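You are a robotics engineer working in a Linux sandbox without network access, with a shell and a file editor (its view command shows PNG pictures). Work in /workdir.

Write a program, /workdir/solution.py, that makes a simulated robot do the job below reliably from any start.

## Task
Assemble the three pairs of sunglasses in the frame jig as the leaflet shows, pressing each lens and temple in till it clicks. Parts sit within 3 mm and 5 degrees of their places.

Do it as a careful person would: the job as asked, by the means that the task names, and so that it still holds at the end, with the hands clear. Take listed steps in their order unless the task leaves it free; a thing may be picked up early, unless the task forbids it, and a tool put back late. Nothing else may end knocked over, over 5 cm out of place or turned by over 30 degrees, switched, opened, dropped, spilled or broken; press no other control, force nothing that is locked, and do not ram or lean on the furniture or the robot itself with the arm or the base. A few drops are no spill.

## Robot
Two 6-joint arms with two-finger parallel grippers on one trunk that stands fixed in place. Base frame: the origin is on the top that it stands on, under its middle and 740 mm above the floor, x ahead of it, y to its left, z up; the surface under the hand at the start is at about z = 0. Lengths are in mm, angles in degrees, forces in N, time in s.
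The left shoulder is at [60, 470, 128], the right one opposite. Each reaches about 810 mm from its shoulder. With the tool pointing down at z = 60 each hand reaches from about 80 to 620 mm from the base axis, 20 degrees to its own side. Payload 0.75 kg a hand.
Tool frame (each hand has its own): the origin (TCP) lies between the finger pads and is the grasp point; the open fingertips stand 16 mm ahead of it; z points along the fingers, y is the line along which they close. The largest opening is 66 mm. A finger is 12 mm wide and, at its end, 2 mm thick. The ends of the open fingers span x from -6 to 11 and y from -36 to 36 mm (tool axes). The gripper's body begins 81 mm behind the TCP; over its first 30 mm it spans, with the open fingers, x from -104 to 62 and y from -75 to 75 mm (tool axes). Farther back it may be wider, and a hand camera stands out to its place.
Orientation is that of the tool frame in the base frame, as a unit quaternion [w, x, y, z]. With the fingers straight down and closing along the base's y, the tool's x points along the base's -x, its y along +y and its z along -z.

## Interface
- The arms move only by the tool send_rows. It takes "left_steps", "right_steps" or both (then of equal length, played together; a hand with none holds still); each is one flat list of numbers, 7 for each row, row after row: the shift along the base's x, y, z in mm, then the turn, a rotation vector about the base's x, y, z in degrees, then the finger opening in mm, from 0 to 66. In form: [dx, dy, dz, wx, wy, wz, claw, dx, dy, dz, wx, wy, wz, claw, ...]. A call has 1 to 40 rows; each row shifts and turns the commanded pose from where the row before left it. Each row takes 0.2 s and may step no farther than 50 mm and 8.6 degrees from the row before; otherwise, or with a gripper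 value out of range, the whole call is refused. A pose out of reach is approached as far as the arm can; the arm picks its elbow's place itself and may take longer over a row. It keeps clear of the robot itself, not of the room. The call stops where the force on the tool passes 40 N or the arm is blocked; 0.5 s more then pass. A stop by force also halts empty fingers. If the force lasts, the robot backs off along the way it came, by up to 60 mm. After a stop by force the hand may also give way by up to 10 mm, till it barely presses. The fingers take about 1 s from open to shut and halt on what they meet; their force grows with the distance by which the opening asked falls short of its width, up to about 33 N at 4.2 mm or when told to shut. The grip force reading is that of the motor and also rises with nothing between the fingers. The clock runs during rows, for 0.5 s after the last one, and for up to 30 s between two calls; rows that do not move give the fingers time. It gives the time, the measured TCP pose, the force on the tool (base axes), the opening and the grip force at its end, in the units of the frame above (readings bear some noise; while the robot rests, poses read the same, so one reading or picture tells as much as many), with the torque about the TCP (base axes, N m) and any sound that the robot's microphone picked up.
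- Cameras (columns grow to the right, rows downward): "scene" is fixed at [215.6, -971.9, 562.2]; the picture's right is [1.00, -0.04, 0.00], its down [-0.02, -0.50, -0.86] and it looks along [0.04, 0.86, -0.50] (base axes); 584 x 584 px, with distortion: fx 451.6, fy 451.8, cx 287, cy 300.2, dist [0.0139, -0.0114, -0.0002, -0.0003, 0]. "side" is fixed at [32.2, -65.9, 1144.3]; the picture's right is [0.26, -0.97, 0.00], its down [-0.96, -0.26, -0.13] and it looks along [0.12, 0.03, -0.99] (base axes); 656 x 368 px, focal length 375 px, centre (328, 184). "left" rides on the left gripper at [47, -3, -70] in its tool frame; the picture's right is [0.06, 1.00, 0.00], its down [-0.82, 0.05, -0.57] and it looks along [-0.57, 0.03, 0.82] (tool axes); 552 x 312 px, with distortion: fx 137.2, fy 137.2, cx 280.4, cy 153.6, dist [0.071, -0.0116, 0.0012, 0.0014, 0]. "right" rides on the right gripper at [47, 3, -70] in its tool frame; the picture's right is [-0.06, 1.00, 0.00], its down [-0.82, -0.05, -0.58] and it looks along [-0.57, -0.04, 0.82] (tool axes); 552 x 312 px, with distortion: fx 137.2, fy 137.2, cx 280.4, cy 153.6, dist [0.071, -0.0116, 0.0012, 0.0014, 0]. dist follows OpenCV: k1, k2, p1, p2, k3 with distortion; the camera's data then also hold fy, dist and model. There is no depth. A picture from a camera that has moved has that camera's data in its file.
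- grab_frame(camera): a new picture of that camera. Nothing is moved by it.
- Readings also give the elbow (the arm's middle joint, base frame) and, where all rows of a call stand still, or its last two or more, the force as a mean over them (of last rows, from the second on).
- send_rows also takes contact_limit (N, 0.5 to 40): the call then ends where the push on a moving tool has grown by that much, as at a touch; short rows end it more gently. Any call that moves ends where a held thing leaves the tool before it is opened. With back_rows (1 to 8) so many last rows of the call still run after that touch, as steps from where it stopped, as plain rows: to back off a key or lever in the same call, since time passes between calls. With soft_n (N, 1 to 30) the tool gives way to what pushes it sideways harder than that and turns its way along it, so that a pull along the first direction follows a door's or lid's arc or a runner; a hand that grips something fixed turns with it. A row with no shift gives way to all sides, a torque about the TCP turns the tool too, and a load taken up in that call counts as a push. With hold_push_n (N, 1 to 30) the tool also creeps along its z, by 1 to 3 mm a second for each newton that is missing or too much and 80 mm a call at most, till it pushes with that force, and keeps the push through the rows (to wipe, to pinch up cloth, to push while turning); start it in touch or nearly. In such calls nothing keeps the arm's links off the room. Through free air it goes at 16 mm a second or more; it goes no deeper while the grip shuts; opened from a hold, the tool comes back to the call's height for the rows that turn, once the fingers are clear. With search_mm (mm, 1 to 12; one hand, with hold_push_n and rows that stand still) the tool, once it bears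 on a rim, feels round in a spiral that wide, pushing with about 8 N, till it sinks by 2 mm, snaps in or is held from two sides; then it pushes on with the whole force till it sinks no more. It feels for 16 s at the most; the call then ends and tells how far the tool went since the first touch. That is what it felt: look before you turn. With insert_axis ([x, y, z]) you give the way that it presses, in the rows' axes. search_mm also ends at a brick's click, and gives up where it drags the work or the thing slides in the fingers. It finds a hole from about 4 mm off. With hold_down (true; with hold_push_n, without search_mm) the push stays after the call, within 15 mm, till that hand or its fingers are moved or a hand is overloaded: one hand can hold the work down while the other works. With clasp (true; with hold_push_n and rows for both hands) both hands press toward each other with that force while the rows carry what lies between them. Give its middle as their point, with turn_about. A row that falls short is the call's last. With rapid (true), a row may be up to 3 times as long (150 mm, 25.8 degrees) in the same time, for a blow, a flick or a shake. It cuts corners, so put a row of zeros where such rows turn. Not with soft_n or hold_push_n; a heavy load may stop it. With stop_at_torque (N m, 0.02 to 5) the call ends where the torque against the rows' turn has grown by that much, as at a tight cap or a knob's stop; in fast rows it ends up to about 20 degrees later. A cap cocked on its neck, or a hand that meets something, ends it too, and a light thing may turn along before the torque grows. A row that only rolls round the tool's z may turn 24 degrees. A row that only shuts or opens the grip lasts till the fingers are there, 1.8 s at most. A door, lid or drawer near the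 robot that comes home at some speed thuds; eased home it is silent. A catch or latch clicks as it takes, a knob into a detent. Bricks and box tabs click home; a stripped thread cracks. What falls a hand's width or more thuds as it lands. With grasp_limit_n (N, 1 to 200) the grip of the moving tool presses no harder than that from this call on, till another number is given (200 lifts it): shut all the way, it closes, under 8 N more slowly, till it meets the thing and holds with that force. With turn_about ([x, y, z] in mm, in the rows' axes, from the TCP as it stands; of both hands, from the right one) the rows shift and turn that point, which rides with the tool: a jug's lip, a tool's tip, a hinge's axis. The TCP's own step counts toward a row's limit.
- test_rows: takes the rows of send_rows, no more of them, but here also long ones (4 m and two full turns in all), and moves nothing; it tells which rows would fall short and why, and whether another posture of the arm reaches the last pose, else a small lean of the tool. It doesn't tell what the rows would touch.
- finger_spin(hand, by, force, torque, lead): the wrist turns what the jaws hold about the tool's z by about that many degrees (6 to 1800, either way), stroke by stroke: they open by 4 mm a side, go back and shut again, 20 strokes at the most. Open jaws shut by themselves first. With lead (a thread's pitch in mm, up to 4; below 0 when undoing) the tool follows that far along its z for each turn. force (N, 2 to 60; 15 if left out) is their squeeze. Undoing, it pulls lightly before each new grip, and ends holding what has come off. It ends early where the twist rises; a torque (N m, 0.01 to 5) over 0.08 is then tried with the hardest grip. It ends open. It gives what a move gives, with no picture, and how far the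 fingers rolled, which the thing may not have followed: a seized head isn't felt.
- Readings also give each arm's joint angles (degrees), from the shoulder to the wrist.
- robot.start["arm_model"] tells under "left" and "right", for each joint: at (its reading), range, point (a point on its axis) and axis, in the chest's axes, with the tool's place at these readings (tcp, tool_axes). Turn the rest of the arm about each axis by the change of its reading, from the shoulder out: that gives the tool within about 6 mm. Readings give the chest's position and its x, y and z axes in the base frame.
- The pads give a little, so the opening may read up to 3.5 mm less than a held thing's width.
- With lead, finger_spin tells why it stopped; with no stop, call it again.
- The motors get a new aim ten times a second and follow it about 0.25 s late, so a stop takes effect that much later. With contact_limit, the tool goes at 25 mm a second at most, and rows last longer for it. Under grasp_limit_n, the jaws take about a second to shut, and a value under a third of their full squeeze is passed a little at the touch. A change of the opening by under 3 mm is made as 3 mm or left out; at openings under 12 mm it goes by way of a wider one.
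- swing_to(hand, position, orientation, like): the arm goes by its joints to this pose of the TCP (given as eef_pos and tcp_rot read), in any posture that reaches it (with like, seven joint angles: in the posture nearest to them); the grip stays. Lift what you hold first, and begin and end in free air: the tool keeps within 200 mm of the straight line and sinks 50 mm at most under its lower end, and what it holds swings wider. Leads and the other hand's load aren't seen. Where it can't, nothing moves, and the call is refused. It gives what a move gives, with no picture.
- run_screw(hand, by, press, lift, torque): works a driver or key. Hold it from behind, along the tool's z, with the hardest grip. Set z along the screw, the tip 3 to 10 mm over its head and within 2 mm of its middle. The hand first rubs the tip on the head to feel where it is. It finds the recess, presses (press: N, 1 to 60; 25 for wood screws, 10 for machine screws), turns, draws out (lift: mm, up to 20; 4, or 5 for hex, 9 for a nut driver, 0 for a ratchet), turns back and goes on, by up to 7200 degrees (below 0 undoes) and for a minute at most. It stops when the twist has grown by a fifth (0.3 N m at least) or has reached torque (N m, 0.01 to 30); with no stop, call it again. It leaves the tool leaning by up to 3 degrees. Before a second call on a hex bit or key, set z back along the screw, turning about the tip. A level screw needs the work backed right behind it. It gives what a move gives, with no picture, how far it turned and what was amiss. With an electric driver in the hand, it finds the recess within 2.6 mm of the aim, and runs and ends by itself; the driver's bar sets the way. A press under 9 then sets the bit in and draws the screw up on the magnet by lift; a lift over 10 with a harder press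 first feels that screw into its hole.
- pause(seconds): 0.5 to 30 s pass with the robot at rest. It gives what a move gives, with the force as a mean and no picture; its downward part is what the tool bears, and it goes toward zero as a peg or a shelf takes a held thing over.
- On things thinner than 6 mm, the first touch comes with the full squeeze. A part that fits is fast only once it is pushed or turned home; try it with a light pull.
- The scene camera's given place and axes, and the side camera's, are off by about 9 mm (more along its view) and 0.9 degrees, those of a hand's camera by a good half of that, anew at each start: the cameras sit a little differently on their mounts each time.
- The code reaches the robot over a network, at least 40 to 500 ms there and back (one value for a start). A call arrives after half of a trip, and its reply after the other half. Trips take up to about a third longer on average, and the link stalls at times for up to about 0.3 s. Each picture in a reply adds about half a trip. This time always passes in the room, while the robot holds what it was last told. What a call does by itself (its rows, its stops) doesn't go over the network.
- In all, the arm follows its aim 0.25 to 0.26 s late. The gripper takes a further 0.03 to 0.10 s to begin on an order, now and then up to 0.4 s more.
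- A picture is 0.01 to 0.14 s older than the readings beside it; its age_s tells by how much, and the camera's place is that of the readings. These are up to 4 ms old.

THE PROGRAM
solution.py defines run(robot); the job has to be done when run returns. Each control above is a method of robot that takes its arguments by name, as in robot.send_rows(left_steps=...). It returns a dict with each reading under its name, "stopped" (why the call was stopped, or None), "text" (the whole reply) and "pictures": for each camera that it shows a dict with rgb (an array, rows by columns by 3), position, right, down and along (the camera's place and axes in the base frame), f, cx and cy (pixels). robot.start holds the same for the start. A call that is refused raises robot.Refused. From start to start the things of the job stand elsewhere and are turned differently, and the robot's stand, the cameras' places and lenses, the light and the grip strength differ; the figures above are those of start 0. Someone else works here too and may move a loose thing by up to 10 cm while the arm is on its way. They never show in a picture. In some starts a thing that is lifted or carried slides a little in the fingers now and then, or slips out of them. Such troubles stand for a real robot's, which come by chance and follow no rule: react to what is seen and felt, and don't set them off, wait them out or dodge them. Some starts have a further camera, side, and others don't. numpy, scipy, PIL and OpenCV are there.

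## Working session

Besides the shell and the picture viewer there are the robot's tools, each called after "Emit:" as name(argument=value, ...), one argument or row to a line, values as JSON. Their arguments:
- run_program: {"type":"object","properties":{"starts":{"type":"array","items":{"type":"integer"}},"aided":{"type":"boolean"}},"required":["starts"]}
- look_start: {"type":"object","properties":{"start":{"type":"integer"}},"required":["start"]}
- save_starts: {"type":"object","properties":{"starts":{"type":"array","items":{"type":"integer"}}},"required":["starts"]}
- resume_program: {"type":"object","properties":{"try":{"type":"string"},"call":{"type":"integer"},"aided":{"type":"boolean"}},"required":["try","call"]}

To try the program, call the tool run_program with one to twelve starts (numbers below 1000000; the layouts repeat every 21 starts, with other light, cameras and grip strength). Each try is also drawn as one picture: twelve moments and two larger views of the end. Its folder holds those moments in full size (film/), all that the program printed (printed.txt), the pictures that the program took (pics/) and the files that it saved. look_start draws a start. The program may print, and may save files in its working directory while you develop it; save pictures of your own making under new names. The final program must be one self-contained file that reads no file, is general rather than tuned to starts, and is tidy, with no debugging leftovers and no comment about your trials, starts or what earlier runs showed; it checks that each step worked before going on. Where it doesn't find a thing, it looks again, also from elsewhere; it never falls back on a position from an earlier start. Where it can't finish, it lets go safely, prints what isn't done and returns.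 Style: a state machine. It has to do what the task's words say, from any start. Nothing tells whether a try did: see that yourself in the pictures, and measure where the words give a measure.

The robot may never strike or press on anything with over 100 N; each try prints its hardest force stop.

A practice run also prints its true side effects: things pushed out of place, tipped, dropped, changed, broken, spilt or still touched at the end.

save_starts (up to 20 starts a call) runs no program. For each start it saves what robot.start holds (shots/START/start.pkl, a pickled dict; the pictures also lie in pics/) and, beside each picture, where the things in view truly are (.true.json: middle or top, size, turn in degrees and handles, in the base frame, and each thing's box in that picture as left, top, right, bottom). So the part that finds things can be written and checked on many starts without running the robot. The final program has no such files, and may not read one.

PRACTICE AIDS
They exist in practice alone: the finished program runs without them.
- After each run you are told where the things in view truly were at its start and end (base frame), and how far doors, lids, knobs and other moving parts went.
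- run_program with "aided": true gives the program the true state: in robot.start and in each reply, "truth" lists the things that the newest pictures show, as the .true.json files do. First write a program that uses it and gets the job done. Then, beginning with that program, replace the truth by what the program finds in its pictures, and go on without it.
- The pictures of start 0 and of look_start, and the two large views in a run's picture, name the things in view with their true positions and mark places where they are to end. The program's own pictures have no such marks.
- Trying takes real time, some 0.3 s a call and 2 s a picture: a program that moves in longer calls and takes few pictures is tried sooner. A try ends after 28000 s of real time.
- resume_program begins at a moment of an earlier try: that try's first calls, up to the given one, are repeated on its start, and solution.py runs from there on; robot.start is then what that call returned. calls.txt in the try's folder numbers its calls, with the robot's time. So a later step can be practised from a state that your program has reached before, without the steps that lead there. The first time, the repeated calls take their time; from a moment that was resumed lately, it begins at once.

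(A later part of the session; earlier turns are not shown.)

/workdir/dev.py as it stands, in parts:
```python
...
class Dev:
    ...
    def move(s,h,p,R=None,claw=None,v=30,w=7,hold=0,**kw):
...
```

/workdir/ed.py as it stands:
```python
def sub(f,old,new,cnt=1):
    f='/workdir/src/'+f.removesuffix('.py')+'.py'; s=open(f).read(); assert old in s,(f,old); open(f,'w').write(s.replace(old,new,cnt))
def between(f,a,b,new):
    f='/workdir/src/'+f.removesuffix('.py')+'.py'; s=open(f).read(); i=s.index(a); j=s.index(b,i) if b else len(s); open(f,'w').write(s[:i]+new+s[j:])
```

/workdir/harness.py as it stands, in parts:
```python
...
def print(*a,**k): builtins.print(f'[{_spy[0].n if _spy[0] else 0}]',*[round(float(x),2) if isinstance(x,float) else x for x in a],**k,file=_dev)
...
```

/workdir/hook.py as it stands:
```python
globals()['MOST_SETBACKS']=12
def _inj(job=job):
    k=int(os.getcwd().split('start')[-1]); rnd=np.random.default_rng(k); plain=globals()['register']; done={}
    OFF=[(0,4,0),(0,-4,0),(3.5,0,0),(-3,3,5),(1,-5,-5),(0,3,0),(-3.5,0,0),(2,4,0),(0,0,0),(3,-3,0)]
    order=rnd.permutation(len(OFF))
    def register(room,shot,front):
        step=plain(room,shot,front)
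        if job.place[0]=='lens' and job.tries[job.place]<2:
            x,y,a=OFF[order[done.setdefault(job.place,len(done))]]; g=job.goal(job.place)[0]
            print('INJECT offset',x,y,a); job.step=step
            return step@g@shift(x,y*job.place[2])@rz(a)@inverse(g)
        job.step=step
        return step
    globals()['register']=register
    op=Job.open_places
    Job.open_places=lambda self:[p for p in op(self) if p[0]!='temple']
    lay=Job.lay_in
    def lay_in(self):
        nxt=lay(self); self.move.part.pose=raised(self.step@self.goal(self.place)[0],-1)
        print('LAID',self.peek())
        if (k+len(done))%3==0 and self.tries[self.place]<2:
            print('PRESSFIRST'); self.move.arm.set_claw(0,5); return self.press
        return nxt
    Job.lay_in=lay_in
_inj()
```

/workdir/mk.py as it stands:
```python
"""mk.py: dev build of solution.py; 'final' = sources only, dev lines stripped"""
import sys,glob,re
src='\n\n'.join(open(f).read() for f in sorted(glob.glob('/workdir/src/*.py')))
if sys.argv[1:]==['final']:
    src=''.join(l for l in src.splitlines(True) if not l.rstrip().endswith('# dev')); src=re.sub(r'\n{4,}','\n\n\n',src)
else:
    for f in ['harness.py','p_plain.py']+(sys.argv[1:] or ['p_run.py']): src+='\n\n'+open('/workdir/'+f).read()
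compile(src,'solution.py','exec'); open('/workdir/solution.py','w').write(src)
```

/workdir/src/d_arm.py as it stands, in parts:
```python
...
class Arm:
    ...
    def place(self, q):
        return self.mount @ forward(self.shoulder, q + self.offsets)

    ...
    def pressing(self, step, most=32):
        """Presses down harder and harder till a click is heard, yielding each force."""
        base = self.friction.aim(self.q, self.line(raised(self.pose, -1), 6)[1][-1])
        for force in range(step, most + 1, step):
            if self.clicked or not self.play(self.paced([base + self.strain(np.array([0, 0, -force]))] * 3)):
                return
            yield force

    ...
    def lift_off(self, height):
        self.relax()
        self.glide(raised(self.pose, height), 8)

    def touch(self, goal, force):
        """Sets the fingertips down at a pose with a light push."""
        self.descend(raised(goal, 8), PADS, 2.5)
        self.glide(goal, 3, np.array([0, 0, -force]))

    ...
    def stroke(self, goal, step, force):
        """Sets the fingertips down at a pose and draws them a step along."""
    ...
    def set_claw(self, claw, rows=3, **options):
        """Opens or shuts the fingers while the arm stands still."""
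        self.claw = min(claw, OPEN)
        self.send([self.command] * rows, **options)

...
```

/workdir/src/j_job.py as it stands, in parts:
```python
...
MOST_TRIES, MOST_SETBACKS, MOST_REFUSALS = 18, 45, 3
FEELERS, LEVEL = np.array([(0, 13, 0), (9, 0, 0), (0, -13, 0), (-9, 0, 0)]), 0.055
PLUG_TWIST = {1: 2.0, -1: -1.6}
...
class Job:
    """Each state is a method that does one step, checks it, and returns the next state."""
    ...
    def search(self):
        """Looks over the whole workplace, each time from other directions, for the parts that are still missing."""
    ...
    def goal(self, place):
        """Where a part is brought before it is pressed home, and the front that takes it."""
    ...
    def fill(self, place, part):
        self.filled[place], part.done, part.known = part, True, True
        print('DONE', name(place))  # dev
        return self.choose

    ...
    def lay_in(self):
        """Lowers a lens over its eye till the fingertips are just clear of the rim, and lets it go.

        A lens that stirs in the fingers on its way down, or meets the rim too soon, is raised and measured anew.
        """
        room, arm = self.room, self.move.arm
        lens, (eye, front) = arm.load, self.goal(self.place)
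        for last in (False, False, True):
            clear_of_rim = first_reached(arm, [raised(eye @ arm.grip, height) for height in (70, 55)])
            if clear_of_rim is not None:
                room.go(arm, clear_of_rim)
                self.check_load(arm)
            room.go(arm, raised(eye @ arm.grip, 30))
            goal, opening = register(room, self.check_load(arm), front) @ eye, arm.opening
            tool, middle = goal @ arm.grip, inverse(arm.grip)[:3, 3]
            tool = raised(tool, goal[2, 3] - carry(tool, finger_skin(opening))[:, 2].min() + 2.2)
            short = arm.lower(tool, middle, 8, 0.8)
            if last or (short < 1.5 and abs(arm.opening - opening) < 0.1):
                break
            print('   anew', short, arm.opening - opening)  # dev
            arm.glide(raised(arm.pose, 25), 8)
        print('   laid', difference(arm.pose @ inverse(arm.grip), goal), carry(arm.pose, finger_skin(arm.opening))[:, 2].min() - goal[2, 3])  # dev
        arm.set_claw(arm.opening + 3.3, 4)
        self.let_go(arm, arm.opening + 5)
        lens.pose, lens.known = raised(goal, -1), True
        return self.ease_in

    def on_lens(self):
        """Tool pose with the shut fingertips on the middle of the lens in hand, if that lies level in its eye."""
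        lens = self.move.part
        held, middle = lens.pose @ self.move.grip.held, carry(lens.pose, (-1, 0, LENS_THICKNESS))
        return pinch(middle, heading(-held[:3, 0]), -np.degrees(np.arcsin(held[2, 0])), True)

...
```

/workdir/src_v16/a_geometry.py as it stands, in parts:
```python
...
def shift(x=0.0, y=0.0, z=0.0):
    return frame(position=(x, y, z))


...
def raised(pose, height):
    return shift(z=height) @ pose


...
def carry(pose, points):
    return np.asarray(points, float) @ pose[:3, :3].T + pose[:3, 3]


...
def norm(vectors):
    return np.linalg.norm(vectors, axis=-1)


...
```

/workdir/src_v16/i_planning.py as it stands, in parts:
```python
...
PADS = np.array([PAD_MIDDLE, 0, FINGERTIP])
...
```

```bash
cd /workdir; cat > t102.py <<'E'
import re,glob,sys
for f in sorted(glob.glob(f'runs/{sys.argv[1]}_start*/dev.txt')):
    k=f.split('start')[1][:3]
    if sys.argv[2:] and k not in sys.argv[2:]: continue
    cur='';on=False
    for l in open(f):
        n=l.split(']')[0][1:]
        m=re.search(r"TRUE (\w+) (-?1) shot (\d+) off \[(.*?)\] tilt (\d+) yaw (\S+)",l)
        st=''
        if m:
            o=[float(v) for v in m[4].split(',')]; st=f"({o[0]:.0f},{o[1]*int(m[2]):.0f},{o[2]:.0f}t{m[5]})"
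        if 'LAID' in l:
            if cur: print(cur)
            cur=f"{k} {n} {m[1] if m else '?'} {m[2] if m else ''} {st}"; last=st
        elif 'felt' in l:
            s=[float(v) for v in re.search(r'felt \[(.*?)\]',l)[1].split()]
            cur+=f" f[{s[0]:.0f},{s[1]*(int(m[2]) if m else 1):.0f}]"+(st if st!=last else ''); last=st
        elif 'stroked' in l: cur+=' S'+st; last=st
        elif 'refused' in l: cur+=' P!'+(st if st!=last else ''); last=st
        elif 'DONE' in l and 'lens' in l: cur+=' DONE'
        elif 'SETBACK' in l and cur: cur+=' SB:'+l.split('SETBACK')[1][1:22].strip()
    print(cur[:600])
E
python t102.py 062 | cut -c1-330
```

```text
235 297 red 1 (-2,3,0t11) f[-32,14](-19,-3,2t0) S(-17,-4,2t0) f[-36,5](-22,2,2t0) S(-22,5,2t0) f[-1,-1](-33,8,-1t12) SB:a lens has missed its
235 421 red 1 (-0,-1,-1t0) f[2,2] DONE
235 483 brown 1 (-0,-3,0t5) DONE
235 543 black 1 (-0,0,-1t0) f[0,4](-0,-1,-1t0) DONE
235 606 red -1 (-0,0,-1t0) f[-0,-3] DONE
235 664 brown -1 (-0,0,-1t0) DONE
235 734 black -1 (-0,-1,-1t0) f[-7,-1](-0,0,-1t0) S(-0,-1,-1t0) f[-1,-1](-0,0,-1t0) DONE
236 285 red 1 (-1,-2,9t16) P!(-0,-3,0t8) f[-2,-3](-0,0,-1t0) DONE
236 360 brown 1 (-0,3,0t6) f[9,21](2,3,0t13) SB:the right arm was sto SB:the left arm was stop f[24,-1](5,1,-1t13) S(4,1,-1t12) f[22,0] SB:the left arm was stop f[22,-1](2,1,-1t12) S(-0,0,-1t0) f[5,-1](1,0,-1t0) DONE
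236 546 black 1 (-0,-1,-1t0) f[-2,-0](-0,0,-1t0) DONE
236 603 red -1 (-0,3,0t9) DONE
236 648 brown -1 (1,-5,0t12) f[2,-12](-0,0,-1t0) S(-0,0,-1t0) f[-2,1] DONE
236 729 black -1 (-0,2,0t5) f[-3,-1](-0,0,-1t0) DONE
237 330 red 1 (-0,0,-1t0) f[4,0](1,-1,-1t0) DONE
237 388 brown 1 (-3,0,1t6) f[-10,-1](-2,-1,1t5) S(-0,0,-1t0) f[-5,5] S(-0,0,-1t0) f[-3,1](-0,-1,-1t0) DONE
237 498 black 1 (3,0,-1t12) DONE
237 538 red -1 (-0,1,0t5) f[-3,0](-0,0,-1t0) DONE
237 602 brown -1 (-0,-4,0t9) f[0,-15](-0,0,-1t0) S(1,-1,-1t0) f[1,1](1,0,-1t0) DONE
237 693 black -1 (-0,2,0t5) DONE
238 388 red 1 (-2,3,0t10) f[3,19](1,4,0t12) S(-0,0,-1t0) f[6,1] S(-0,0,-1t0) f[-1,-2](-0,-1,-1t0) DONE
238 504 brown 1 (-0,2,0t5) P!(-0,2,-1t9) f[-2,15](-0,3,-1t9) S(-0,3,-1t9) f[-4,15](-0,2,-1t9) S(-0,3,-1t9) f[-3,15] S(-0,3,-1t9) P! f[0,17](-0,2,-1t9) S(-0,3,-1t9) f[-2,15](1,2,-1t9) S(-0,3,-1t9) f[-2,16](-0,2,-1t9) S(-0,3,-1t9) P!(-0,2,-1t10) SB:a lens does not click SB:the fingers did not g f[-1,17](-0,2,-1t9) S(-0,3,-1t9) f[-
238 1125 black 1 (-0,0,-1t0) f[-3,1] DONE
238 1179 red -1 (-0,-5,0t12) f[9,-19](2,-3,0t12) S(3,-3,-1t10) f[8,-8](2,-3,0t11) SB:the right arm was sto f[1,2](-0,0,-1t0) DONE
238 1295 brown -1 (2,0,0t6) DONE
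238 1336 black -1 (-0,-4,0t10) f[2,-12](-0,0,-1t0) S(-0,0,-1t0) f[-2,-0] DONE SB:the fingers did not g SB:the fingers did not g SB:the fingers did not g f[2,0] DONE
239 289 red 1 (-0,0,-1t0) DONE
239 329 brown 1 (-0,-1,-1t0) f[0,4] DONE
239 399 black 1 (-0,3,0t5) f[2,18](1,3,0t11) S(-0,0,-1t0) f[2,3] DONE
239 484 red -1 (-1,-4,0t10) P!(-0,-5,0t10) f[-3,-18](-0,-3,0t10) S(-0,0,-1t0) f[4,-1] DONE
239 582 brown -1 (-0,0,-1t0) f[2,2](-0,-1,-1t0) DONE
239 636 black -1 (-0,-1,-1t0) f[-2,1] DONE
240 288 red 1 (-0,0,-1t0) f[-2,-1] DONE
240 343 brown 1 (4,0,-1t12) f[20,5](3,0,0t13) SB:the right arm was sto f[-0,1](-0,0,-1t0) DONE
240 435 black 1 (-0,3,0t5) P!(-0,3,-1t8) f[-3,16] S(-0,3,-1t8) f[-4,15](-0,2,-1t9) S(-0,3,-1t9) f[-2,14] S(-0,3,-1t9) P!(1,2,-1t9) f[-1,18](-0,2,-1t9) S(-0,3,-1t9) f[-3,17] S(-0,3,-1t9) f[-2,16] S(-0,3,-1t9) P!(-0,2,-1t9) SB:a lens does not click SB:the fingers did not g SB:the fingers did not g SB:the fingers did not g
240 801 red -1 (-0,-1,-1t0) f[-1,-3](-0,0,-1t0) DONE
240 859 brown -1 (-0,-5,0t10) f[-3,-17](-0,-4,0t10) S(-0,0,-1t0) f[3,1] DONE
240 952 black -1 (-0,-1,-1t0) DONE f[-2,16](-0,3,-1t9) S(-0,3,-1t9) f[-1,16] S(-0,3,-1t9) f[-2,16](-0,2,-1t9) S(-0,3,-1t9) P!(-0,3,-1t8) f[-4,15] S(-0,2,-1t8) f[-2,14](1,3,-1t8) S(-0,3,-1t8) f[-3,13] S(-0,3,-1t8) P! f[-3,15] S(-0,2,-1t8) f[-2,15](-0,3,-1t8) S(-0,3,-1t8) f[-4,13](-0,2,-1t8) S(-0,3,-1t8) P!(-0,2,-1t8) SB:a lens do
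241 296 red 1 (-0,-1,-1t0) f[3,-1] DONE
241 360 brown 1 (-2,0,1t6) DONE
241 431 black 1 (-0,0,-1t0) f[-2,-0](-0,-1,-1t0) DONE
241 520 red -1 (-0,2,0t5) f[-3,14](-0,3,-1t8) S(-0,3,-1t8) f[-3,11](-0,3,-1t7) S(-1,2,0t5) f[2,-3](-0,-1,-1t0) DONE
241 637 brown -1 (-0,0,-1t0) DONE
241 678 black -1 (4,0,-1t13) f[22,-1](4,-1,-1t12) S(-0,0,-1t0) f[0,-1] DONE
242 326 red 1 (2,-1,0t6) DONE
242 375 brown 1 (-0,2,0t9) f[-1,16](-0,2,-1t8) S(-0,3,-1t8) f[-2,14] S(-0,3,-1t8) f[-1,15](-0,2,-1t8) S(-0,3,-1t8) P!(-0,3,-1t9) f[-2,14](-0,2,-1t9) S(-0,3,-1t9) f[-2,15](-0,2,-1t9) S(-0,3,-1t9) f[-2,15] S(-0,2,-1t9) P!(-0,3,-1t9) f[-2,16](-0,2,-1t9) S(-0,2,-1t9) f[-0,15] S(-0,3,-1t9) f[1,16](-0,2,-1t9) S(-0,3,-1t9) P!(-0,3,-1t1
242 798 black 1 (-1,-3,0t9) f[10,-3](-0,-1,-1t0) S(-0,-1,-1t0) f[-1,4] DONE
242 902 red -1 (3,0,0t6) P!(4,0,-1t12) f[19,-1](3,0,-1t12) S(-1,0,-1t0) f[1,-4](-0,-1,-1t0) DONE SB:the right arm cannot
242 1178 black -1 (-4,-5,2t14) f[-6,-12](-1,-5,0t9) S(-0,3,0t11) f[14,17](-0,0,-1t0) S(-1,0,-1t0) f[1,-2](-0,0,-1t0) DONE SB:the fingers did not g SB:a lens has slipped fr SB:a lens is no longer w SB:the fingers did not g SB:the brown pair's righ SB:the brown pair's righ SB:the brown pair's righ SB:the fingers did not g
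243 330 red 1 (-2,-1,1t7) f[9,1](-0,0,-1t0) S(-1,0,-1t0) f[2,-0](-0,0,-1t0) DONE
243 427 brown 1 (-2,3,0t11) f[-5,14](-0,3,0t9) S(-0,0,-1t0) f[3,-0] DONE
243 513 black 1 (1,-1,-1t0) DONE
243 550 red -1 (-0,2,-1t8) f[-3,14] S(-0,3,-1t8) f[-3,14] S(-0,3,-1t8) f[-2,14] S(-0,2,-1t8) P! f[-2,15](-0,3,-1t8) S(-0,3,-1t8) f[-4,14](-0,2,-1t8) S(-0,2,-1t8) f[-1,14] S(-0,3,-1t8) P!(-0,2,-1t8) f[-3,14](-0,3,-1t8) S(-0,3,-1t8) f[-3,13] S(-0,3,-1t8) f[-2,13] S(-0,2,-1t8) P!(-0,3,-1t8) SB:a lens does not click SB:the red pair'
243 937 brown -1 (3,3,1t8) f[23,-1](3,0,-1t12) S(-1,0,-1t0) f[-1,-3](-0,0,-1t0) DONE
243 1024 black -1 (-0,3,-1t10) SB:the right arm was sto f[-4,-1](-0,0,-1t0) DONE f[-2,14](-0,3,-1t8) S(-0,3,-1t8) f[-2,15] S(-0,3,-1t8) f[-4,15] S(-0,3,-1t8) P!(-0,2,-1t8) f[-2,14](-0,3,-1t8) S(-0,2,-1t8) f[-2,15](-0,3,-1t8) S(-0,3,-1t8) f[-5,14](-0,2,-1t8) S(-0,2,-1t8) P!(-0,3,-1t8) f[-3,15] S(-0,3,-1t8) f[-1,15] S(-0,3,-1t8) f
244 287 red 1 (2,-1,0t6) f[-0,-3](-1,-1,-1t0) DONE
244 355 brown 1 (-1,2,0t7) P!(-0,4,0t9) f[4,17](-0,4,0t12) SB:the right arm was sto f[8,11](1,-1,-1t0) S(-0,0,-1t0) f[-1,1] DONE
244 485 black 1 (-0,-3,0t10) f[5,-17](-0,0,-1t0) S(1,5,0t12) f[6,20](-0,5,0t12) S(-0,0,-1t0) f[4,2](-0,-1,-1t0) DONE
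244 596 red -1 (1,-4,0t12) f[6,-13](-1,-1,-1t0) S(-0,0,-1t0) f[-4,3](-0,-1,-1t0) DONE
244 689 brown -1 (-0,3,0t9) P!(-0,3,0t7) f[-1,12](-0,2,-1t8) S(-0,2,-1t7) f[-1,13](-0,2,-1t8) S(-0,2,0t7) f[-5,13](-0,-1,-1t0) S(-0,0,-1t0) DONE
244 825 black -1 (-0,0,-1t0) f[-2,-3] DONE
```

```bash
cd /workdir; grep -h -B12 "SETBACK the right arm was sto" runs/062_start240/dev.txt runs/062_start244/dev.txt | cut -c1-230 | head -42; grep -n -A14 "LAID" runs/062_start235/dev.txt | cut -c1-170 | head -22
```

```text
[339]    laid [ 0.22  0.12  2.52 -0.46  0.16 -0.15] 2.5
[343] LAID TRUE brown 1 shot 343 off [3.8, 0.4, -1.0] tilt 12 yaw 1.0
[343] EASE_IN t 580.6 cpu 50.39
[345]    descend [0.49 1.08 1.81] [-0.01 -0.28 -0.  ] 4.21
[349]    descend [-1.12 -0.21 -0.83] [ 0.13  0.07 -0.04] -0.38
[351]    descend [-0.69  0.34  1.65] [ 0.18 -0.36 -0.11] 1.21
[355]    descend [ 0.18 -0.25 -0.18] [-0.19 -0.26  0.03] -2.7
[357]    descend [ 0.4  -0.78  0.98] [ 0.1  -0.41  0.11] 1.45
[361]    descend [-0.06 -0.56  0.63] [-0.   -0.16  0.19] 2.15
[365]    felt [20.38  4.53  0.  ] [-0.55  1.47 -1.87 -2.47] TRUE brown 1 shot 365 off [2.8, 0.4, 0.0] tilt 13 yaw 2.0
[366]    descend [-0.89 -0.47  0.78] [ 0.17 -0.02 -0.01] 3.85
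[368]    >> t=620.5 stopped in row 2 (right hand): the force on the tool passed its limit at 40 N (the readings are from after the stop); the commanded pose is now the measured one
[368] SETBACK the right arm was stopped on its way (stopped in row 2 (right hand): the force on the tool passed its limit at 40 N (the readings are from after the stop); the commanded pose is now the measured one) ['    self.drive
--
[364]    >> t=783.5 stopped in row 3 (right hand): the force on the tool passed its limit at 40 N (the readings are from after the stop); the commanded pose is now the measured one
[367]    refused TRUE brown 1 shot 367 off [-0.2, 4.4, 0.0] tilt 9 yaw 3.0
[367] EASE_IN t 786.5 cpu 70.38
[370]    descend [-0.48  0.33  2.03] [ 0.33 -0.03  0.06] 4.64
[374]    descend [-1.83 -0.83 -3.71] [-0.32  0.17 -0.04] -0.8
[376]    descend [1.52 0.76 0.68] [ 0.02  0.07 -0.3 ] 0.98
[380]    descend [ 1.4  -0.29 -0.86] [ 0.17 -0.09 -0.18] -2.79
[382]    descend [0.9  0.99 0.07] [-0.16  0.06 -0.02] 0.64
[386]    descend [1.37 0.48 1.66] [ 0.32 -0.22 -0.31] 1.91
[390]    felt [ 3.91 16.8   0.  ] [ 1.36 -0.85 -3.3  -1.44] TRUE brown 1 shot 390 off [-0.2, 4.4, 0.0] tilt 12 yaw -4.0
[391]    descend [0.33 0.35 1.75] [-0.03 -0.12  0.28] 4.82
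[392]    >> t=832.6 stopped in row 7 (right hand): the force on the tool passed its limit at 40 N (the readings are from after the stop); the commanded pose is now the measured one
[392] SETBACK the right arm was stopped on its way (stopped in row 7 (right hand): the force on the tool passed its limit at 40 N (the readings are from after the stop); the commanded pose is now the measured one) ['    self.drive
159:[297] LAID TRUE red 1 shot 297 off [-2.2, 3.4, 0.0] tilt 11 yaw 10.0
160-[297] EASE_IN t 511.0 cpu 48.15
161-[299]    descend [ 0.72 -0.29 -0.84] [-0.31  0.1  -0.17] 1.04
162-[303]    descend [1.1  0.32 2.36] [-0.05 -0.22 -0.09] 0.71
163-[307]    descend [-1.53 -0.73  0.21] [-0.57  0.13 -0.09] -3.08
164-[309]    descend [-0.35 -0.52 -0.47] [-0.18  0.09 -0.04] 1.16
165-[313]    descend [-0.01 -0.6  -0.87] [-0.28  0.15  0.18] 1.02
166-[317]    felt [-32.12  13.68   0.  ] [ 2.54 -3.82 -1.42  0.34] TRUE red 1 shot 317 off [-19.2, -2.6, 2.0] tilt 0 yaw 38.0
167-[318]    descend [0.26 1.44 0.91] [-0.08  0.1  -0.1 ] 2.02
168-[323]    stroked TRUE red 1 shot 323 off [-17.2, -3.6, 2.0] tilt 0 yaw 40.0
169-[324]    descend [0.08 2.17 0.19] [0.24 0.01 0.18] 1.96
170-[328]    descend [-0.59  0.58 -0.9 ] [-0.06  0.25 -0.1 ] -0.6
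171-[330]    descend [1.14 0.38 0.69] [-0.09  0.26 -0.3 ] 1.02
172-[334]    descend [-1.78  0.59 -0.01] [-0.24 -0.05 -0.17] -3.03
173-[336]    descend [-0.16 -1.36  1.67] [ 0.   -0.14  0.06] 1.66
--
218:[421] LAID TRUE red 1 shot 421 off [-0.2, -0.6, -1.0] tilt 0 yaw 1.0
219-[421] EASE_IN t 711.7 cpu 58.65
220-[423]    descend [-0.81  0.5  -0.78] [-0.03  0.27 -0.3 ] 3.31
221-[427]    descend [0.27 0.66 1.73] [-0.25  0.05 -0.11] 0.12
222-[431]    descend [-0.94  0.68 -0.14] [-0.24  0.13 -0.16] -2.67
223-[433]    descend [ 0.33 -0.58 -0.38] [-0.33  0.08 -0.01] 1.1
```

```bash
cd /workdir; cat > e27.py <<'E'
from ed import *
J='j_job'
sub(J,"""        lens.pose, lens.known = raised(goal, -1), True
        return self.ease_in""","""        lens.pose, lens.known = raised(goal, -1), True
        arm.set_claw(0, 5)
        return self.press""")
sub(J,"(-9, 0, 0)]), 0.055","(-9, 0, 0)]), 0.08")
E
python e27.py
cat > hook_wedge.py <<'E'
globals()['MOST_SETBACKS']=6
def _inj(job=job):
    k=int(os.getcwd().split('start')[-1]); rnd=np.random.default_rng(k); plain=globals()['register']; count=[k]
    def register(room,shot,front):
        step=plain(room,shot,front); job.step=step
        if job.place[0]=='lens' and job.tries[job.place]<3:
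            return step@shift(0,2.7*job.place[2])
        return step
    globals()['register']=register
    op=Job.open_places
    Job.open_places=lambda self:[p for p in op(self) if p[0]!='temple']
    lay=Job.lay_in
    def lay_in(self):
        nxt=lay(self); self.move.part.pose=raised(self.step@self.goal(self.place)[0],-1)
        print('LAID',self.peek()); return nxt
    Job.lay_in=lay_in
    def wedged(self):
        import re
        s=self.peek(); m=re.search(r"off \[(.*?)\] tilt (\d+)",s)
        if not m: return s,False,False
        o=[float(v) for v in m[1].split(',')]; t=int(m[2])
        return s,(o[2]<0 and 6<t<11 and 1.5<o[1]*self.place[2]<4),t<3 and norm(np.array(o[:2]))<2
    def ease_in(self):
        arm,tool,side=self.move.arm,self.on_lens(),self.place[2]; out=np.array([0,side,0.]); count[0]+=1
        s,w,flat=wedged(self)
        if flat and self.move.part.refusals<2: return self.press
        for i in range(5):
            if not w: break
            name_='abcde'[(count[0]+i*(1+count[0]%2))%5]
            try:
                edge=raised(shift(*out*(19-max(0,5-abs(np.degrees(np.arcsin(tool[2,0])))/7)))@tool,2)
                if name_ in 'ab':
                    arm.touch(edge,2)
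                    for f in arm.pressing(4,12 if name_=='a' else 24): print('   H',f,carry(arm.pose,PADS)-carry(edge,PADS),arm.reply[arm.side+'_force'])
                    arm.lift_off(20)
                elif name_=='c': arm.stroke(shift(*out*9)@tool,5*out,5)
                elif name_=='d': arm.stroke(edge,-8*out,12)
                elif name_=='e': arm.stroke(edge,4*out,10)
            except Setback as e: print('STOP',str(e)[:40]); arm.lift_off(20)
            s,w,flat=wedged(self); print('TRIED',name_,s,'click' if arm.clicked else '','toolt',round(np.degrees(np.arcsin(tool[2,0]))))
        if flat or arm.clicked: return self.press
        print('GIVEUP'); return self.fill(self.place,self.move.part)
    Job.ease_in=ease_in
_inj()
E
cp hook_wedge.py hook.py; python mk.py
```

```text
(no output)
```

Emit:
run_program(
  starts=[245,246,247,248,249,250,251,252],
  aided=true,
)

```text
start 245: the program ran to its end; ended at 1000 s after 503 calls; force stops 0; side effects: none; picture: runs/063_start245/film.png
truly, at the start (base frame, mm): black sunglass front middle [204.0, 132.0, 6.0], turned 92.0 degrees; brown sunglass front middle [384.0, 298.0, 24.0], turned -97.0 degrees; red sunglass front middle [340.0, 86.0, 23.0], turned -141.0 degrees; green left-hand lens middle [441.0, -142.0, 25.0], turned -91.0 degrees; green right-hand lens middle [440.0, -215.0, 25.0], turned -91.0 degrees; orange left-hand lens middle [289.0, -140.0, 25.0], turned -91.0 degrees; orange right-hand lens middle [288.0, -213.0, 25.0], turned -91.0 degrees; grey left-hand lens middle [365.0, -141.0, 25.0], turned -91.0 degrees; grey right-hand lens middle [364.0, -214.0, 25.0], turned -91.0 degrees; black left-hand plug-in temple middle [523.0, -372.0, 4.0], turned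 98.0 degrees; black right-hand plug-in temple middle [233.0, -359.0, 3.0], turned -19.0 degrees; brown left-hand plug-in temple middle [161.0, -258.0, 4.0], turned 82.0 degrees; brown right-hand plug-in temple middle [149.0, -110.0, 3.0], turned 64.0 degrees; red left-hand plug-in temple middle [511.0, -216.0, 6.0], turned 42.0 degrees; red right-hand plug-in temple middle [335.0, -393.0, 3.0], turned 77.0 degrees; temple holder middle [375.0, -322.0, 17.0], turned -90.0 degrees
truly, at the end (base frame, mm): black sunglass front middle [275.0, 19.0, 18.0], turned -90.0 degrees; brown sunglass front middle [355.0, 19.0, 18.0], turned -90.0 degrees; red sunglass front middle [435.0, 20.0, 18.0], turned -90.0 degrees; green left-hand lens middle [274.0, 54.0, 17.0], turned -91.0 degrees; green right-hand lens middle [274.0, -15.0, 15.0], turned -90.0 degrees; orange left-hand lens middle [353.0, 49.0, 18.0], turned -90.0 degrees; orange right-hand lens middle [354.0, -15.0, 15.0], turned -89.0 degrees; grey left-hand lens middle [434.0, 55.0, 15.0], turned -90.0 degrees; grey right-hand lens middle [434.0, -15.0, 15.0], turned -89.0 degrees; black left-hand plug-in temple middle [523.0, -372.0, 4.0], turned 98.0 degrees; black right-hand plug-in temple middle [233.0, -359.0, 3.0], turned -19.0 degrees; brown left-hand plug-in temple middle [161.0, -258.0, 4.0], turned 82.0 degrees; brown right-hand plug-in temple middle [149.0, -110.0, 3.0], turned 64.0 degrees; red left-hand plug-in temple middle [511.0, -216.0, 6.0], turned 42.0 degrees; red right-hand plug-in temple middle [335.0, -393.0, 3.0], turned 77.0 degrees; temple holder middle [375.0, -322.0, 17.0], turned -90.0 degrees
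filled 9 setbacks 0 t 999.8

start 246: the program ran to its end; ended at 914 s after 531 calls; force stops 0; side effects: none; picture: runs/063_start246/film.png
truly, at the start (base frame, mm): black sunglass front middle [334.0, -17.0, 18.0], turned -97.0 degrees; brown sunglass front middle [332.0, 335.0, 19.0], turned 139.0 degrees; red sunglass front middle [157.0, 144.0, 10.0], turned -150.0 degrees; green left-hand lens middle [430.0, -143.0, 25.0], turned -90.0 degrees; green right-hand lens middle [430.0, -217.0, 25.0], turned -90.0 degrees; orange left-hand lens middle [278.0, -143.0, 25.0], turned -90.0 degrees; orange right-hand lens middle [278.0, -217.0, 25.0], turned -90.0 degrees; grey left-hand lens middle [354.0, -143.0, 25.0], turned -90.0 degrees; grey right-hand lens middle [354.0, -217.0, 25.0], turned -90.0 degrees; black left-hand plug-in temple middle [140.0, -217.0, 4.0], turned -158.0 degrees; black right-hand plug-in temple middle [383.0, -302.0, 38.0], turned 9.0 degrees; brown left-hand plug-in temple middle [531.0, -286.0, 4.0], turned -61.0 degrees; brown right-hand plug-in temple middle [462.0, -460.0, 3.0], turned 100.0 degrees; red left-hand plug-in temple middle [203.0, -41.0, 4.0], turned -48.0 degrees; red right-hand plug-in temple middle [507.0, -415.0, 3.0], turned 66.0 degrees; temple holder middle [375.0, -322.0, 17.0], turned -90.0 degrees
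truly, at the end (base frame, mm): black sunglass front middle [276.0, 20.0, 18.0], turned -90.0 degrees; brown sunglass front middle [355.0, 19.0, 18.0], turned -90.0 degrees; red sunglass front middle [435.0, 19.0, 18.0], turned -90.0 degrees; green left-hand lens middle [275.0, 55.0, 15.0], turned -90.0 degrees; green right-hand lens middle [275.0, -15.0, 15.0], turned -90.0 degrees; orange left-hand lens middle [354.0, 54.0, 15.0], turned -90.0 degrees; orange right-hand lens middle [354.0, -15.0, 15.0], turned -89.0 degrees; grey left-hand lens middle [434.0, 54.0, 15.0], turned -90.0 degrees; grey right-hand lens middle [434.0, -15.0, 15.0], turned -90.0 degrees; black left-hand plug-in temple middle [140.0, -217.0, 4.0], turned -158.0 degrees; black right-hand plug-in temple middle [383.0, -302.0, 38.0], turned 9.0 degrees; brown left-hand plug-in temple middle [531.0, -286.0, 4.0], turned -61.0 degrees; brown right-hand plug-in temple middle [462.0, -460.0, 3.0], turned 100.0 degrees; red left-hand plug-in temple middle [203.0, -41.0, 4.0], turned -48.0 degrees; red right-hand plug-in temple middle [507.0, -415.0, 3.0], turned 66.0 degrees; temple holder middle [375.0, -322.0, 17.0], turned -90.0 degrees
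filled 9 setbacks 1 t 914.3

start 247: the program ran to its end; ended at 1009 s after 521 calls; force stops 1, the hardest at 40 N; side effects: none; picture: runs/063_start247/film.png
truly, at the start (base frame, mm): black sunglass front middle [314.0, -20.0, 18.0], turned 50.0 degrees; brown sunglass front middle [335.0, 213.0, 22.0], turned -54.0 degrees; red sunglass front middle [224.0, 322.0, 15.0], turned -154.0 degrees; green left-hand lens middle [436.0, -146.0, 25.0], turned -92.0 degrees; green right-hand lens middle [434.0, -219.0, 25.0], turned -92.0 degrees; orange left-hand lens middle [284.0, -142.0, 25.0], turned -92.0 degrees; orange right-hand lens middle [282.0, -215.0, 25.0], turned -92.0 degrees; grey left-hand lens middle [360.0, -144.0, 25.0], turned -92.0 degrees; grey right-hand lens middle [358.0, -217.0, 25.0], turned -92.0 degrees; black left-hand plug-in temple middle [173.0, -347.0, 4.0], turned -132.0 degrees; black right-hand plug-in temple middle [165.0, -224.0, 3.0], turned 149.0 degrees; brown left-hand plug-in temple middle [139.0, -132.0, 4.0], turned -93.0 degrees; brown right-hand plug-in temple middle [298.0, -435.0, 3.0], turned 3.0 degrees; red left-hand plug-in temple middle [555.0, -256.0, 4.0], turned -49.0 degrees; red right-hand plug-in temple middle [212.0, -406.0, 3.0], turned 10.0 degrees; lens rest middle [359.0, -181.0, 12.0], turned -92.0 degrees
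truly, at the end (base frame, mm): black sunglass front middle [275.0, 19.0, 18.0], turned -90.0 degrees; brown sunglass front middle [355.0, 20.0, 18.0], turned -90.0 degrees; red sunglass front middle [435.0, 19.0, 18.0], turned -90.0 degrees; green left-hand lens middle [274.0, 54.0, 15.0], turned -90.0 degrees; green right-hand lens middle [274.0, -15.0, 15.0], turned -90.0 degrees; orange left-hand lens middle [354.0, 55.0, 15.0], turned -90.0 degrees; orange right-hand lens middle [354.0, -14.0, 15.0], turned -89.0 degrees; grey left-hand lens middle [434.0, 54.0, 15.0], turned -90.0 degrees; grey right-hand lens middle [434.0, -15.0, 15.0], turned -90.0 degrees; black left-hand plug-in temple middle [173.0, -347.0, 4.0], turned -132.0 degrees; black right-hand plug-in temple middle [165.0, -224.0, 3.0], turned 149.0 degrees; brown left-hand plug-in temple middle [139.0, -132.0, 4.0], turned -93.0 degrees; brown right-hand plug-in temple middle [298.0, -435.0, 3.0], turned 3.0 degrees; red left-hand plug-in temple middle [555.0, -256.0, 4.0], turned -49.0 degrees; red right-hand plug-in temple middle [212.0, -406.0, 3.0], turned 10.0 degrees; temple holder middle [375.0, -322.0, 17.0], turned -90.0 degrees
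filled 9 setbacks 2 t 1008.8

start 248: the program ran to its end; ended at 989 s after 618 calls; force stops 3, the hardest at 40 N; side effects: none; picture: runs/063_start248/film.png
truly, at the start (base frame, mm): black sunglass front middle [270.0, 288.0, 24.0], turned -14.0 degrees; brown sunglass front middle [266.0, 81.0, 24.0], turned 78.0 degrees; red sunglass front middle [448.0, 34.0, 18.0], turned 136.0 degrees; green left-hand lens middle [430.0, -143.0, 25.0], turned -90.0 degrees; green right-hand lens middle [430.0, -217.0, 25.0], turned -90.0 degrees; orange left-hand lens middle [278.0, -143.0, 25.0], turned -90.0 degrees; orange right-hand lens middle [278.0, -217.0, 25.0], turned -90.0 degrees; grey left-hand lens middle [354.0, -143.0, 25.0], turned -90.0 degrees; grey right-hand lens middle [354.0, -217.0, 25.0], turned -90.0 degrees; black left-hand plug-in temple middle [566.0, -265.0, 4.0], turned -139.0 degrees; black right-hand plug-in temple middle [270.0, -449.0, 3.0], turned 65.0 degrees; brown left-hand plug-in temple middle [86.0, -171.0, 4.0], turned -170.0 degrees; brown right-hand plug-in temple middle [210.0, -101.0, 3.0], turned -6.0 degrees; red left-hand plug-in temple middle [572.0, -381.0, 4.0], turned 129.0 degrees; red right-hand plug-in temple middle [503.0, -431.0, 3.0], turned -86.0 degrees; lens rest middle [355.0, -180.0, 12.0], turned -90.0 degrees
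truly, at the end (base frame, mm): black sunglass front middle [275.0, 20.0, 18.0], turned -90.0 degrees; brown sunglass front middle [355.0, 20.0, 18.0], turned -90.0 degrees; red sunglass front middle [435.0, 20.0, 18.0], turned -90.0 degrees; green left-hand lens middle [274.0, 58.0, 17.0], turned -90.0 degrees; green right-hand lens middle [275.0, -14.0, 18.0], turned -101.0 degrees; orange left-hand lens middle [354.0, 58.0, 17.0], turned -90.0 degrees; orange right-hand lens middle [355.0, -15.0, 15.0], turned -90.0 degrees; grey left-hand lens middle [434.0, 57.0, 17.0], turned -90.0 degrees; grey right-hand lens middle [434.0, -15.0, 15.0], turned -90.0 degrees; black left-hand plug-in temple middle [566.0, -265.0, 4.0], turned -139.0 degrees; black right-hand plug-in temple middle [270.0, -449.0, 3.0], turned 65.0 degrees; brown left-hand plug-in temple middle [86.0, -171.0, 4.0], turned -170.0 degrees; brown right-hand plug-in temple middle [210.0, -101.0, 3.0], turned -6.0 degrees; red left-hand plug-in temple middle [572.0, -381.0, 4.0], turned 129.0 degrees; red right-hand plug-in temple middle [503.0, -431.0, 3.0], turned -86.0 degrees; temple holder middle [375.0, -322.0, 17.0], turned -90.0 degrees
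filled 9 setbacks 0 t 989.3

start 249: the program ran to its end; ended at 836 s after 519 calls; force stops 0; side effects: none; picture: runs/063_start249/film.png
truly, at the start (base frame, mm): black sunglass front middle [230.0, 160.0, 21.0], turned -176.0 degrees; brown sunglass front middle [307.0, -10.0, 18.0], turned 48.0 degrees; red sunglass front middle [439.0, 5.0, 22.0], turned -90.0 degrees; green left-hand lens middle [418.0, -204.0, 25.0], turned -90.0 degrees; green right-hand lens middle [419.0, -278.0, 25.0], turned -90.0 degrees; orange left-hand lens middle [266.0, -205.0, 25.0], turned -90.0 degrees; orange right-hand lens middle [267.0, -279.0, 25.0], turned -90.0 degrees; grey left-hand lens middle [342.0, -205.0, 25.0], turned -90.0 degrees; grey right-hand lens middle [343.0, -278.0, 25.0], turned -90.0 degrees; black left-hand plug-in temple middle [354.0, -133.0, 4.0], turned 58.0 degrees; black right-hand plug-in temple middle [517.0, -310.0, 6.0], turned -121.0 degrees; brown left-hand plug-in temple middle [476.0, -108.0, 4.0], turned 138.0 degrees; brown right-hand plug-in temple middle [286.0, -487.0, 3.0], turned 25.0 degrees; red left-hand plug-in temple middle [193.0, -249.0, 4.0], turned -26.0 degrees; red right-hand plug-in temple middle [435.0, -401.0, 3.0], turned -48.0 degrees; front rest middle [349.0, 181.0, 9.0], turned -90.0 degrees
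truly, at the end (base frame, mm): black sunglass front middle [275.0, -31.0, 18.0], turned -90.0 degrees; brown sunglass front middle [356.0, -30.0, 18.0], turned -90.0 degrees; red sunglass front middle [435.0, -30.0, 18.0], turned -90.0 degrees; green left-hand lens middle [274.0, 4.0, 15.0], turned -90.0 degrees; green right-hand lens middle [274.0, -65.0, 15.0], turned -90.0 degrees; orange left-hand lens middle [355.0, 2.0, 18.0], turned -90.0 degrees; orange right-hand lens middle [355.0, -64.0, 15.0], turned -90.0 degrees; grey left-hand lens middle [434.0, 8.0, 18.0], turned -90.0 degrees; grey right-hand lens middle [434.0, -68.0, 18.0], turned -91.0 degrees; black left-hand plug-in temple middle [354.0, -133.0, 4.0], turned 58.0 degrees; black right-hand plug-in temple middle [517.0, -310.0, 6.0], turned -121.0 degrees; brown left-hand plug-in temple middle [476.0, -108.0, 4.0], turned 138.0 degrees; brown right-hand plug-in temple middle [286.0, -487.0, 3.0], turned 25.0 degrees; red left-hand plug-in temple middle [193.0, -249.0, 4.0], turned -26.0 degrees; red right-hand plug-in temple middle [435.0, -401.0, 3.0], turned -48.0 degrees; temple holder middle [321.0, -387.0, 17.0], turned -93.0 degrees
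filled 9 setbacks 0 t 835.7

start 250: the program ran to its end; ended at 936 s after 599 calls; force stops 0; side effects: none; picture: runs/063_start250/film.png
truly, at the start (base frame, mm): black sunglass front middle [339.0, 26.0, 18.0], turned -20.0 degrees; brown sunglass front middle [241.0, 214.0, 24.0], turned -115.0 degrees; red sunglass front middle [362.0, 323.0, 11.0], turned 148.0 degrees; green left-hand lens middle [423.0, -133.0, 25.0], turned -85.0 degrees; green right-hand lens middle [430.0, -206.0, 25.0], turned -85.0 degrees; orange left-hand lens middle [272.0, -147.0, 25.0], turned -85.0 degrees; orange right-hand lens middle [278.0, -220.0, 25.0], turned -85.0 degrees; grey left-hand lens middle [347.0, -140.0, 25.0], turned -85.0 degrees; grey right-hand lens middle [354.0, -213.0, 25.0], turned -85.0 degrees; black left-hand plug-in temple middle [528.0, -353.0, 3.0], turned 120.0 degrees; black right-hand plug-in temple middle [148.0, -326.0, 3.0], turned -19.0 degrees; brown left-hand plug-in temple middle [124.0, -302.0, 6.0], turned 180.0 degrees; brown right-hand plug-in temple middle [213.0, -144.0, 6.0], turned -112.0 degrees; red left-hand plug-in temple middle [445.0, -384.0, 6.0], turned 62.0 degrees; red right-hand plug-in temple middle [544.0, -289.0, 3.0], turned 151.0 degrees; sunglasses leaflet middle [617.0, 30.0, 133.0], turned -87.0 degrees
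truly, at the end (base frame, mm): black sunglass front middle [275.0, 19.0, 18.0], turned -90.0 degrees; brown sunglass front middle [355.0, 20.0, 18.0], turned -90.0 degrees; red sunglass front middle [435.0, 20.0, 18.0], turned -90.0 degrees; green left-hand lens middle [274.0, 57.0, 17.0], turned -90.0 degrees; green right-hand lens middle [275.0, -15.0, 15.0], turned -90.0 degrees; orange left-hand lens middle [354.0, 55.0, 15.0], turned -90.0 degrees; orange right-hand lens middle [354.0, -15.0, 15.0], turned -91.0 degrees; grey left-hand lens middle [434.0, 54.0, 15.0], turned -90.0 degrees; grey right-hand lens middle [434.0, -18.0, 17.0], turned -89.0 degrees; black left-hand plug-in temple middle [528.0, -353.0, 3.0], turned 120.0 degrees; black right-hand plug-in temple middle [148.0, -326.0, 3.0], turned -19.0 degrees; brown left-hand plug-in temple middle [124.0, -302.0, 6.0], turned 180.0 degrees; brown right-hand plug-in temple middle [213.0, -144.0, 6.0], turned -112.0 degrees; red left-hand plug-in temple middle [445.0, -384.0, 6.0], turned 62.0 degrees; red right-hand plug-in temple middle [544.0, -289.0, 3.0], turned 151.0 degrees; temple holder middle [375.0, -322.0, 17.0], turned -90.0 degrees
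filled 9 setbacks 0 t 935.5

start 251: the program ran to its end; ended at 972 s after 516 calls; force stops 0; side effects: none; picture: runs/063_start251/film.png
truly, at the start (base frame, mm): black sunglass front middle [189.0, 75.0, 13.0], turned 143.0 degrees; brown sunglass front middle [422.0, 171.0, 11.0], turned -8.0 degrees; red sunglass front middle [460.0, 357.0, 12.0], turned 151.0 degrees; green left-hand lens middle [420.0, -150.0, 25.0], turned -93.0 degrees; green right-hand lens middle [417.0, -223.0, 25.0], turned -93.0 degrees; orange left-hand lens middle [268.0, -142.0, 25.0], turned -93.0 degrees; orange right-hand lens middle [265.0, -216.0, 25.0], turned -93.0 degrees; grey left-hand lens middle [344.0, -146.0, 25.0], turned -93.0 degrees; grey right-hand lens middle [341.0, -219.0, 25.0], turned -93.0 degrees; black left-hand plug-in temple middle [436.0, -405.0, 4.0], turned 68.0 degrees; black right-hand plug-in temple middle [247.0, -297.0, 8.0], turned 134.0 degrees; brown left-hand plug-in temple middle [484.0, -70.0, 4.0], turned 144.0 degrees; brown right-hand plug-in temple middle [553.0, -285.0, 3.0], turned 156.0 degrees; red left-hand plug-in temple middle [271.0, -334.0, 4.0], turned -31.0 degrees; red right-hand plug-in temple middle [198.0, -208.0, 3.0], turned -44.0 degrees; cotton mop middle [415.0, 490.0, 9.0], turned -90.0 degrees
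truly, at the end (base frame, mm): black sunglass front middle [275.0, 20.0, 18.0], turned -90.0 degrees; brown sunglass front middle [355.0, 20.0, 18.0], turned -90.0 degrees; red sunglass front middle [435.0, 19.0, 18.0], turned -90.0 degrees; green left-hand lens middle [274.0, 55.0, 15.0], turned -90.0 degrees; green right-hand lens middle [274.0, -15.0, 15.0], turned -89.0 degrees; orange left-hand lens middle [354.0, 55.0, 15.0], turned -90.0 degrees; orange right-hand lens middle [354.0, -15.0, 15.0], turned -90.0 degrees; grey left-hand lens middle [434.0, 54.0, 15.0], turned -90.0 degrees; grey right-hand lens middle [434.0, -19.0, 18.0], turned -90.0 degrees; black left-hand plug-in temple middle [436.0, -405.0, 4.0], turned 68.0 degrees; black right-hand plug-in temple middle [247.0, -297.0, 8.0], turned 134.0 degrees; brown left-hand plug-in temple middle [484.0, -70.0, 4.0], turned 144.0 degrees; brown right-hand plug-in temple middle [553.0, -285.0, 3.0], turned 156.0 degrees; red left-hand plug-in temple middle [271.0, -334.0, 4.0], turned -31.0 degrees; red right-hand plug-in temple middle [198.0, -208.0, 3.0], turned -44.0 degrees; temple holder middle [375.0, -322.0, 17.0], turned -90.0 degrees
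filled 9 setbacks 0 t 971.5

start 252: the program ran to its end; ended at 899 s after 570 calls; force stops 1, the hardest at 40 N; side effects: none; picture: runs/063_start252/film.png
truly, at the start (base frame, mm): black sunglass front middle [256.0, 337.0, 16.0], turned 17.0 degrees; brown sunglass front middle [348.0, -28.0, 22.0], turned 28.0 degrees; red sunglass front middle [319.0, 95.0, 24.0], turned -21.0 degrees; green left-hand lens middle [430.0, -143.0, 25.0], turned -90.0 degrees; green right-hand lens middle [430.0, -217.0, 25.0], turned -90.0 degrees; orange left-hand lens middle [278.0, -143.0, 25.0], turned -90.0 degrees; orange right-hand lens middle [278.0, -217.0, 25.0], turned -90.0 degrees; grey left-hand lens middle [354.0, -143.0, 25.0], turned -90.0 degrees; grey right-hand lens middle [354.0, -217.0, 25.0], turned -90.0 degrees; black left-hand plug-in temple middle [110.0, -263.0, 4.0], turned -69.0 degrees; black right-hand plug-in temple middle [515.0, -427.0, 3.0], turned -87.0 degrees; brown left-hand plug-in temple middle [589.0, -312.0, 4.0], turned -61.0 degrees; brown right-hand plug-in temple middle [192.0, -120.0, 3.0], turned -80.0 degrees; red left-hand plug-in temple middle [267.0, -455.0, 4.0], turned -86.0 degrees; red right-hand plug-in temple middle [486.0, -351.0, 4.0], turned -19.0 degrees; front rest middle [336.0, 248.0, 9.0], turned -91.0 degrees
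truly, at the end (base frame, mm): black sunglass front middle [275.0, 20.0, 18.0], turned -90.0 degrees; brown sunglass front middle [355.0, 19.0, 18.0], turned -90.0 degrees; red sunglass front middle [435.0, 19.0, 18.0], turned -90.0 degrees; green left-hand lens middle [274.0, 55.0, 15.0], turned -90.0 degrees; green right-hand lens middle [275.0, -15.0, 15.0], turned -91.0 degrees; orange left-hand lens middle [354.0, 54.0, 15.0], turned -90.0 degrees; orange right-hand lens middle [354.0, -18.0, 17.0], turned -89.0 degrees; grey left-hand lens middle [434.0, 54.0, 15.0], turned -90.0 degrees; grey right-hand lens middle [434.0, -15.0, 15.0], turned -90.0 degrees; black left-hand plug-in temple middle [110.0, -263.0, 4.0], turned -69.0 degrees; black right-hand plug-in temple middle [515.0, -427.0, 3.0], turned -87.0 degrees; brown left-hand plug-in temple middle [589.0, -312.0, 4.0], turned -61.0 degrees; brown right-hand plug-in temple middle [192.0, -120.0, 3.0], turned -80.0 degrees; red left-hand plug-in temple middle [267.0, -455.0, 4.0], turned -86.0 degrees; red right-hand plug-in temple middle [486.0, -351.0, 4.0], turned -19.0 degrees; temple holder middle [375.0, -322.0, 17.0], turned -90.0 degrees
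filled 9 setbacks 0 t 899.2
```

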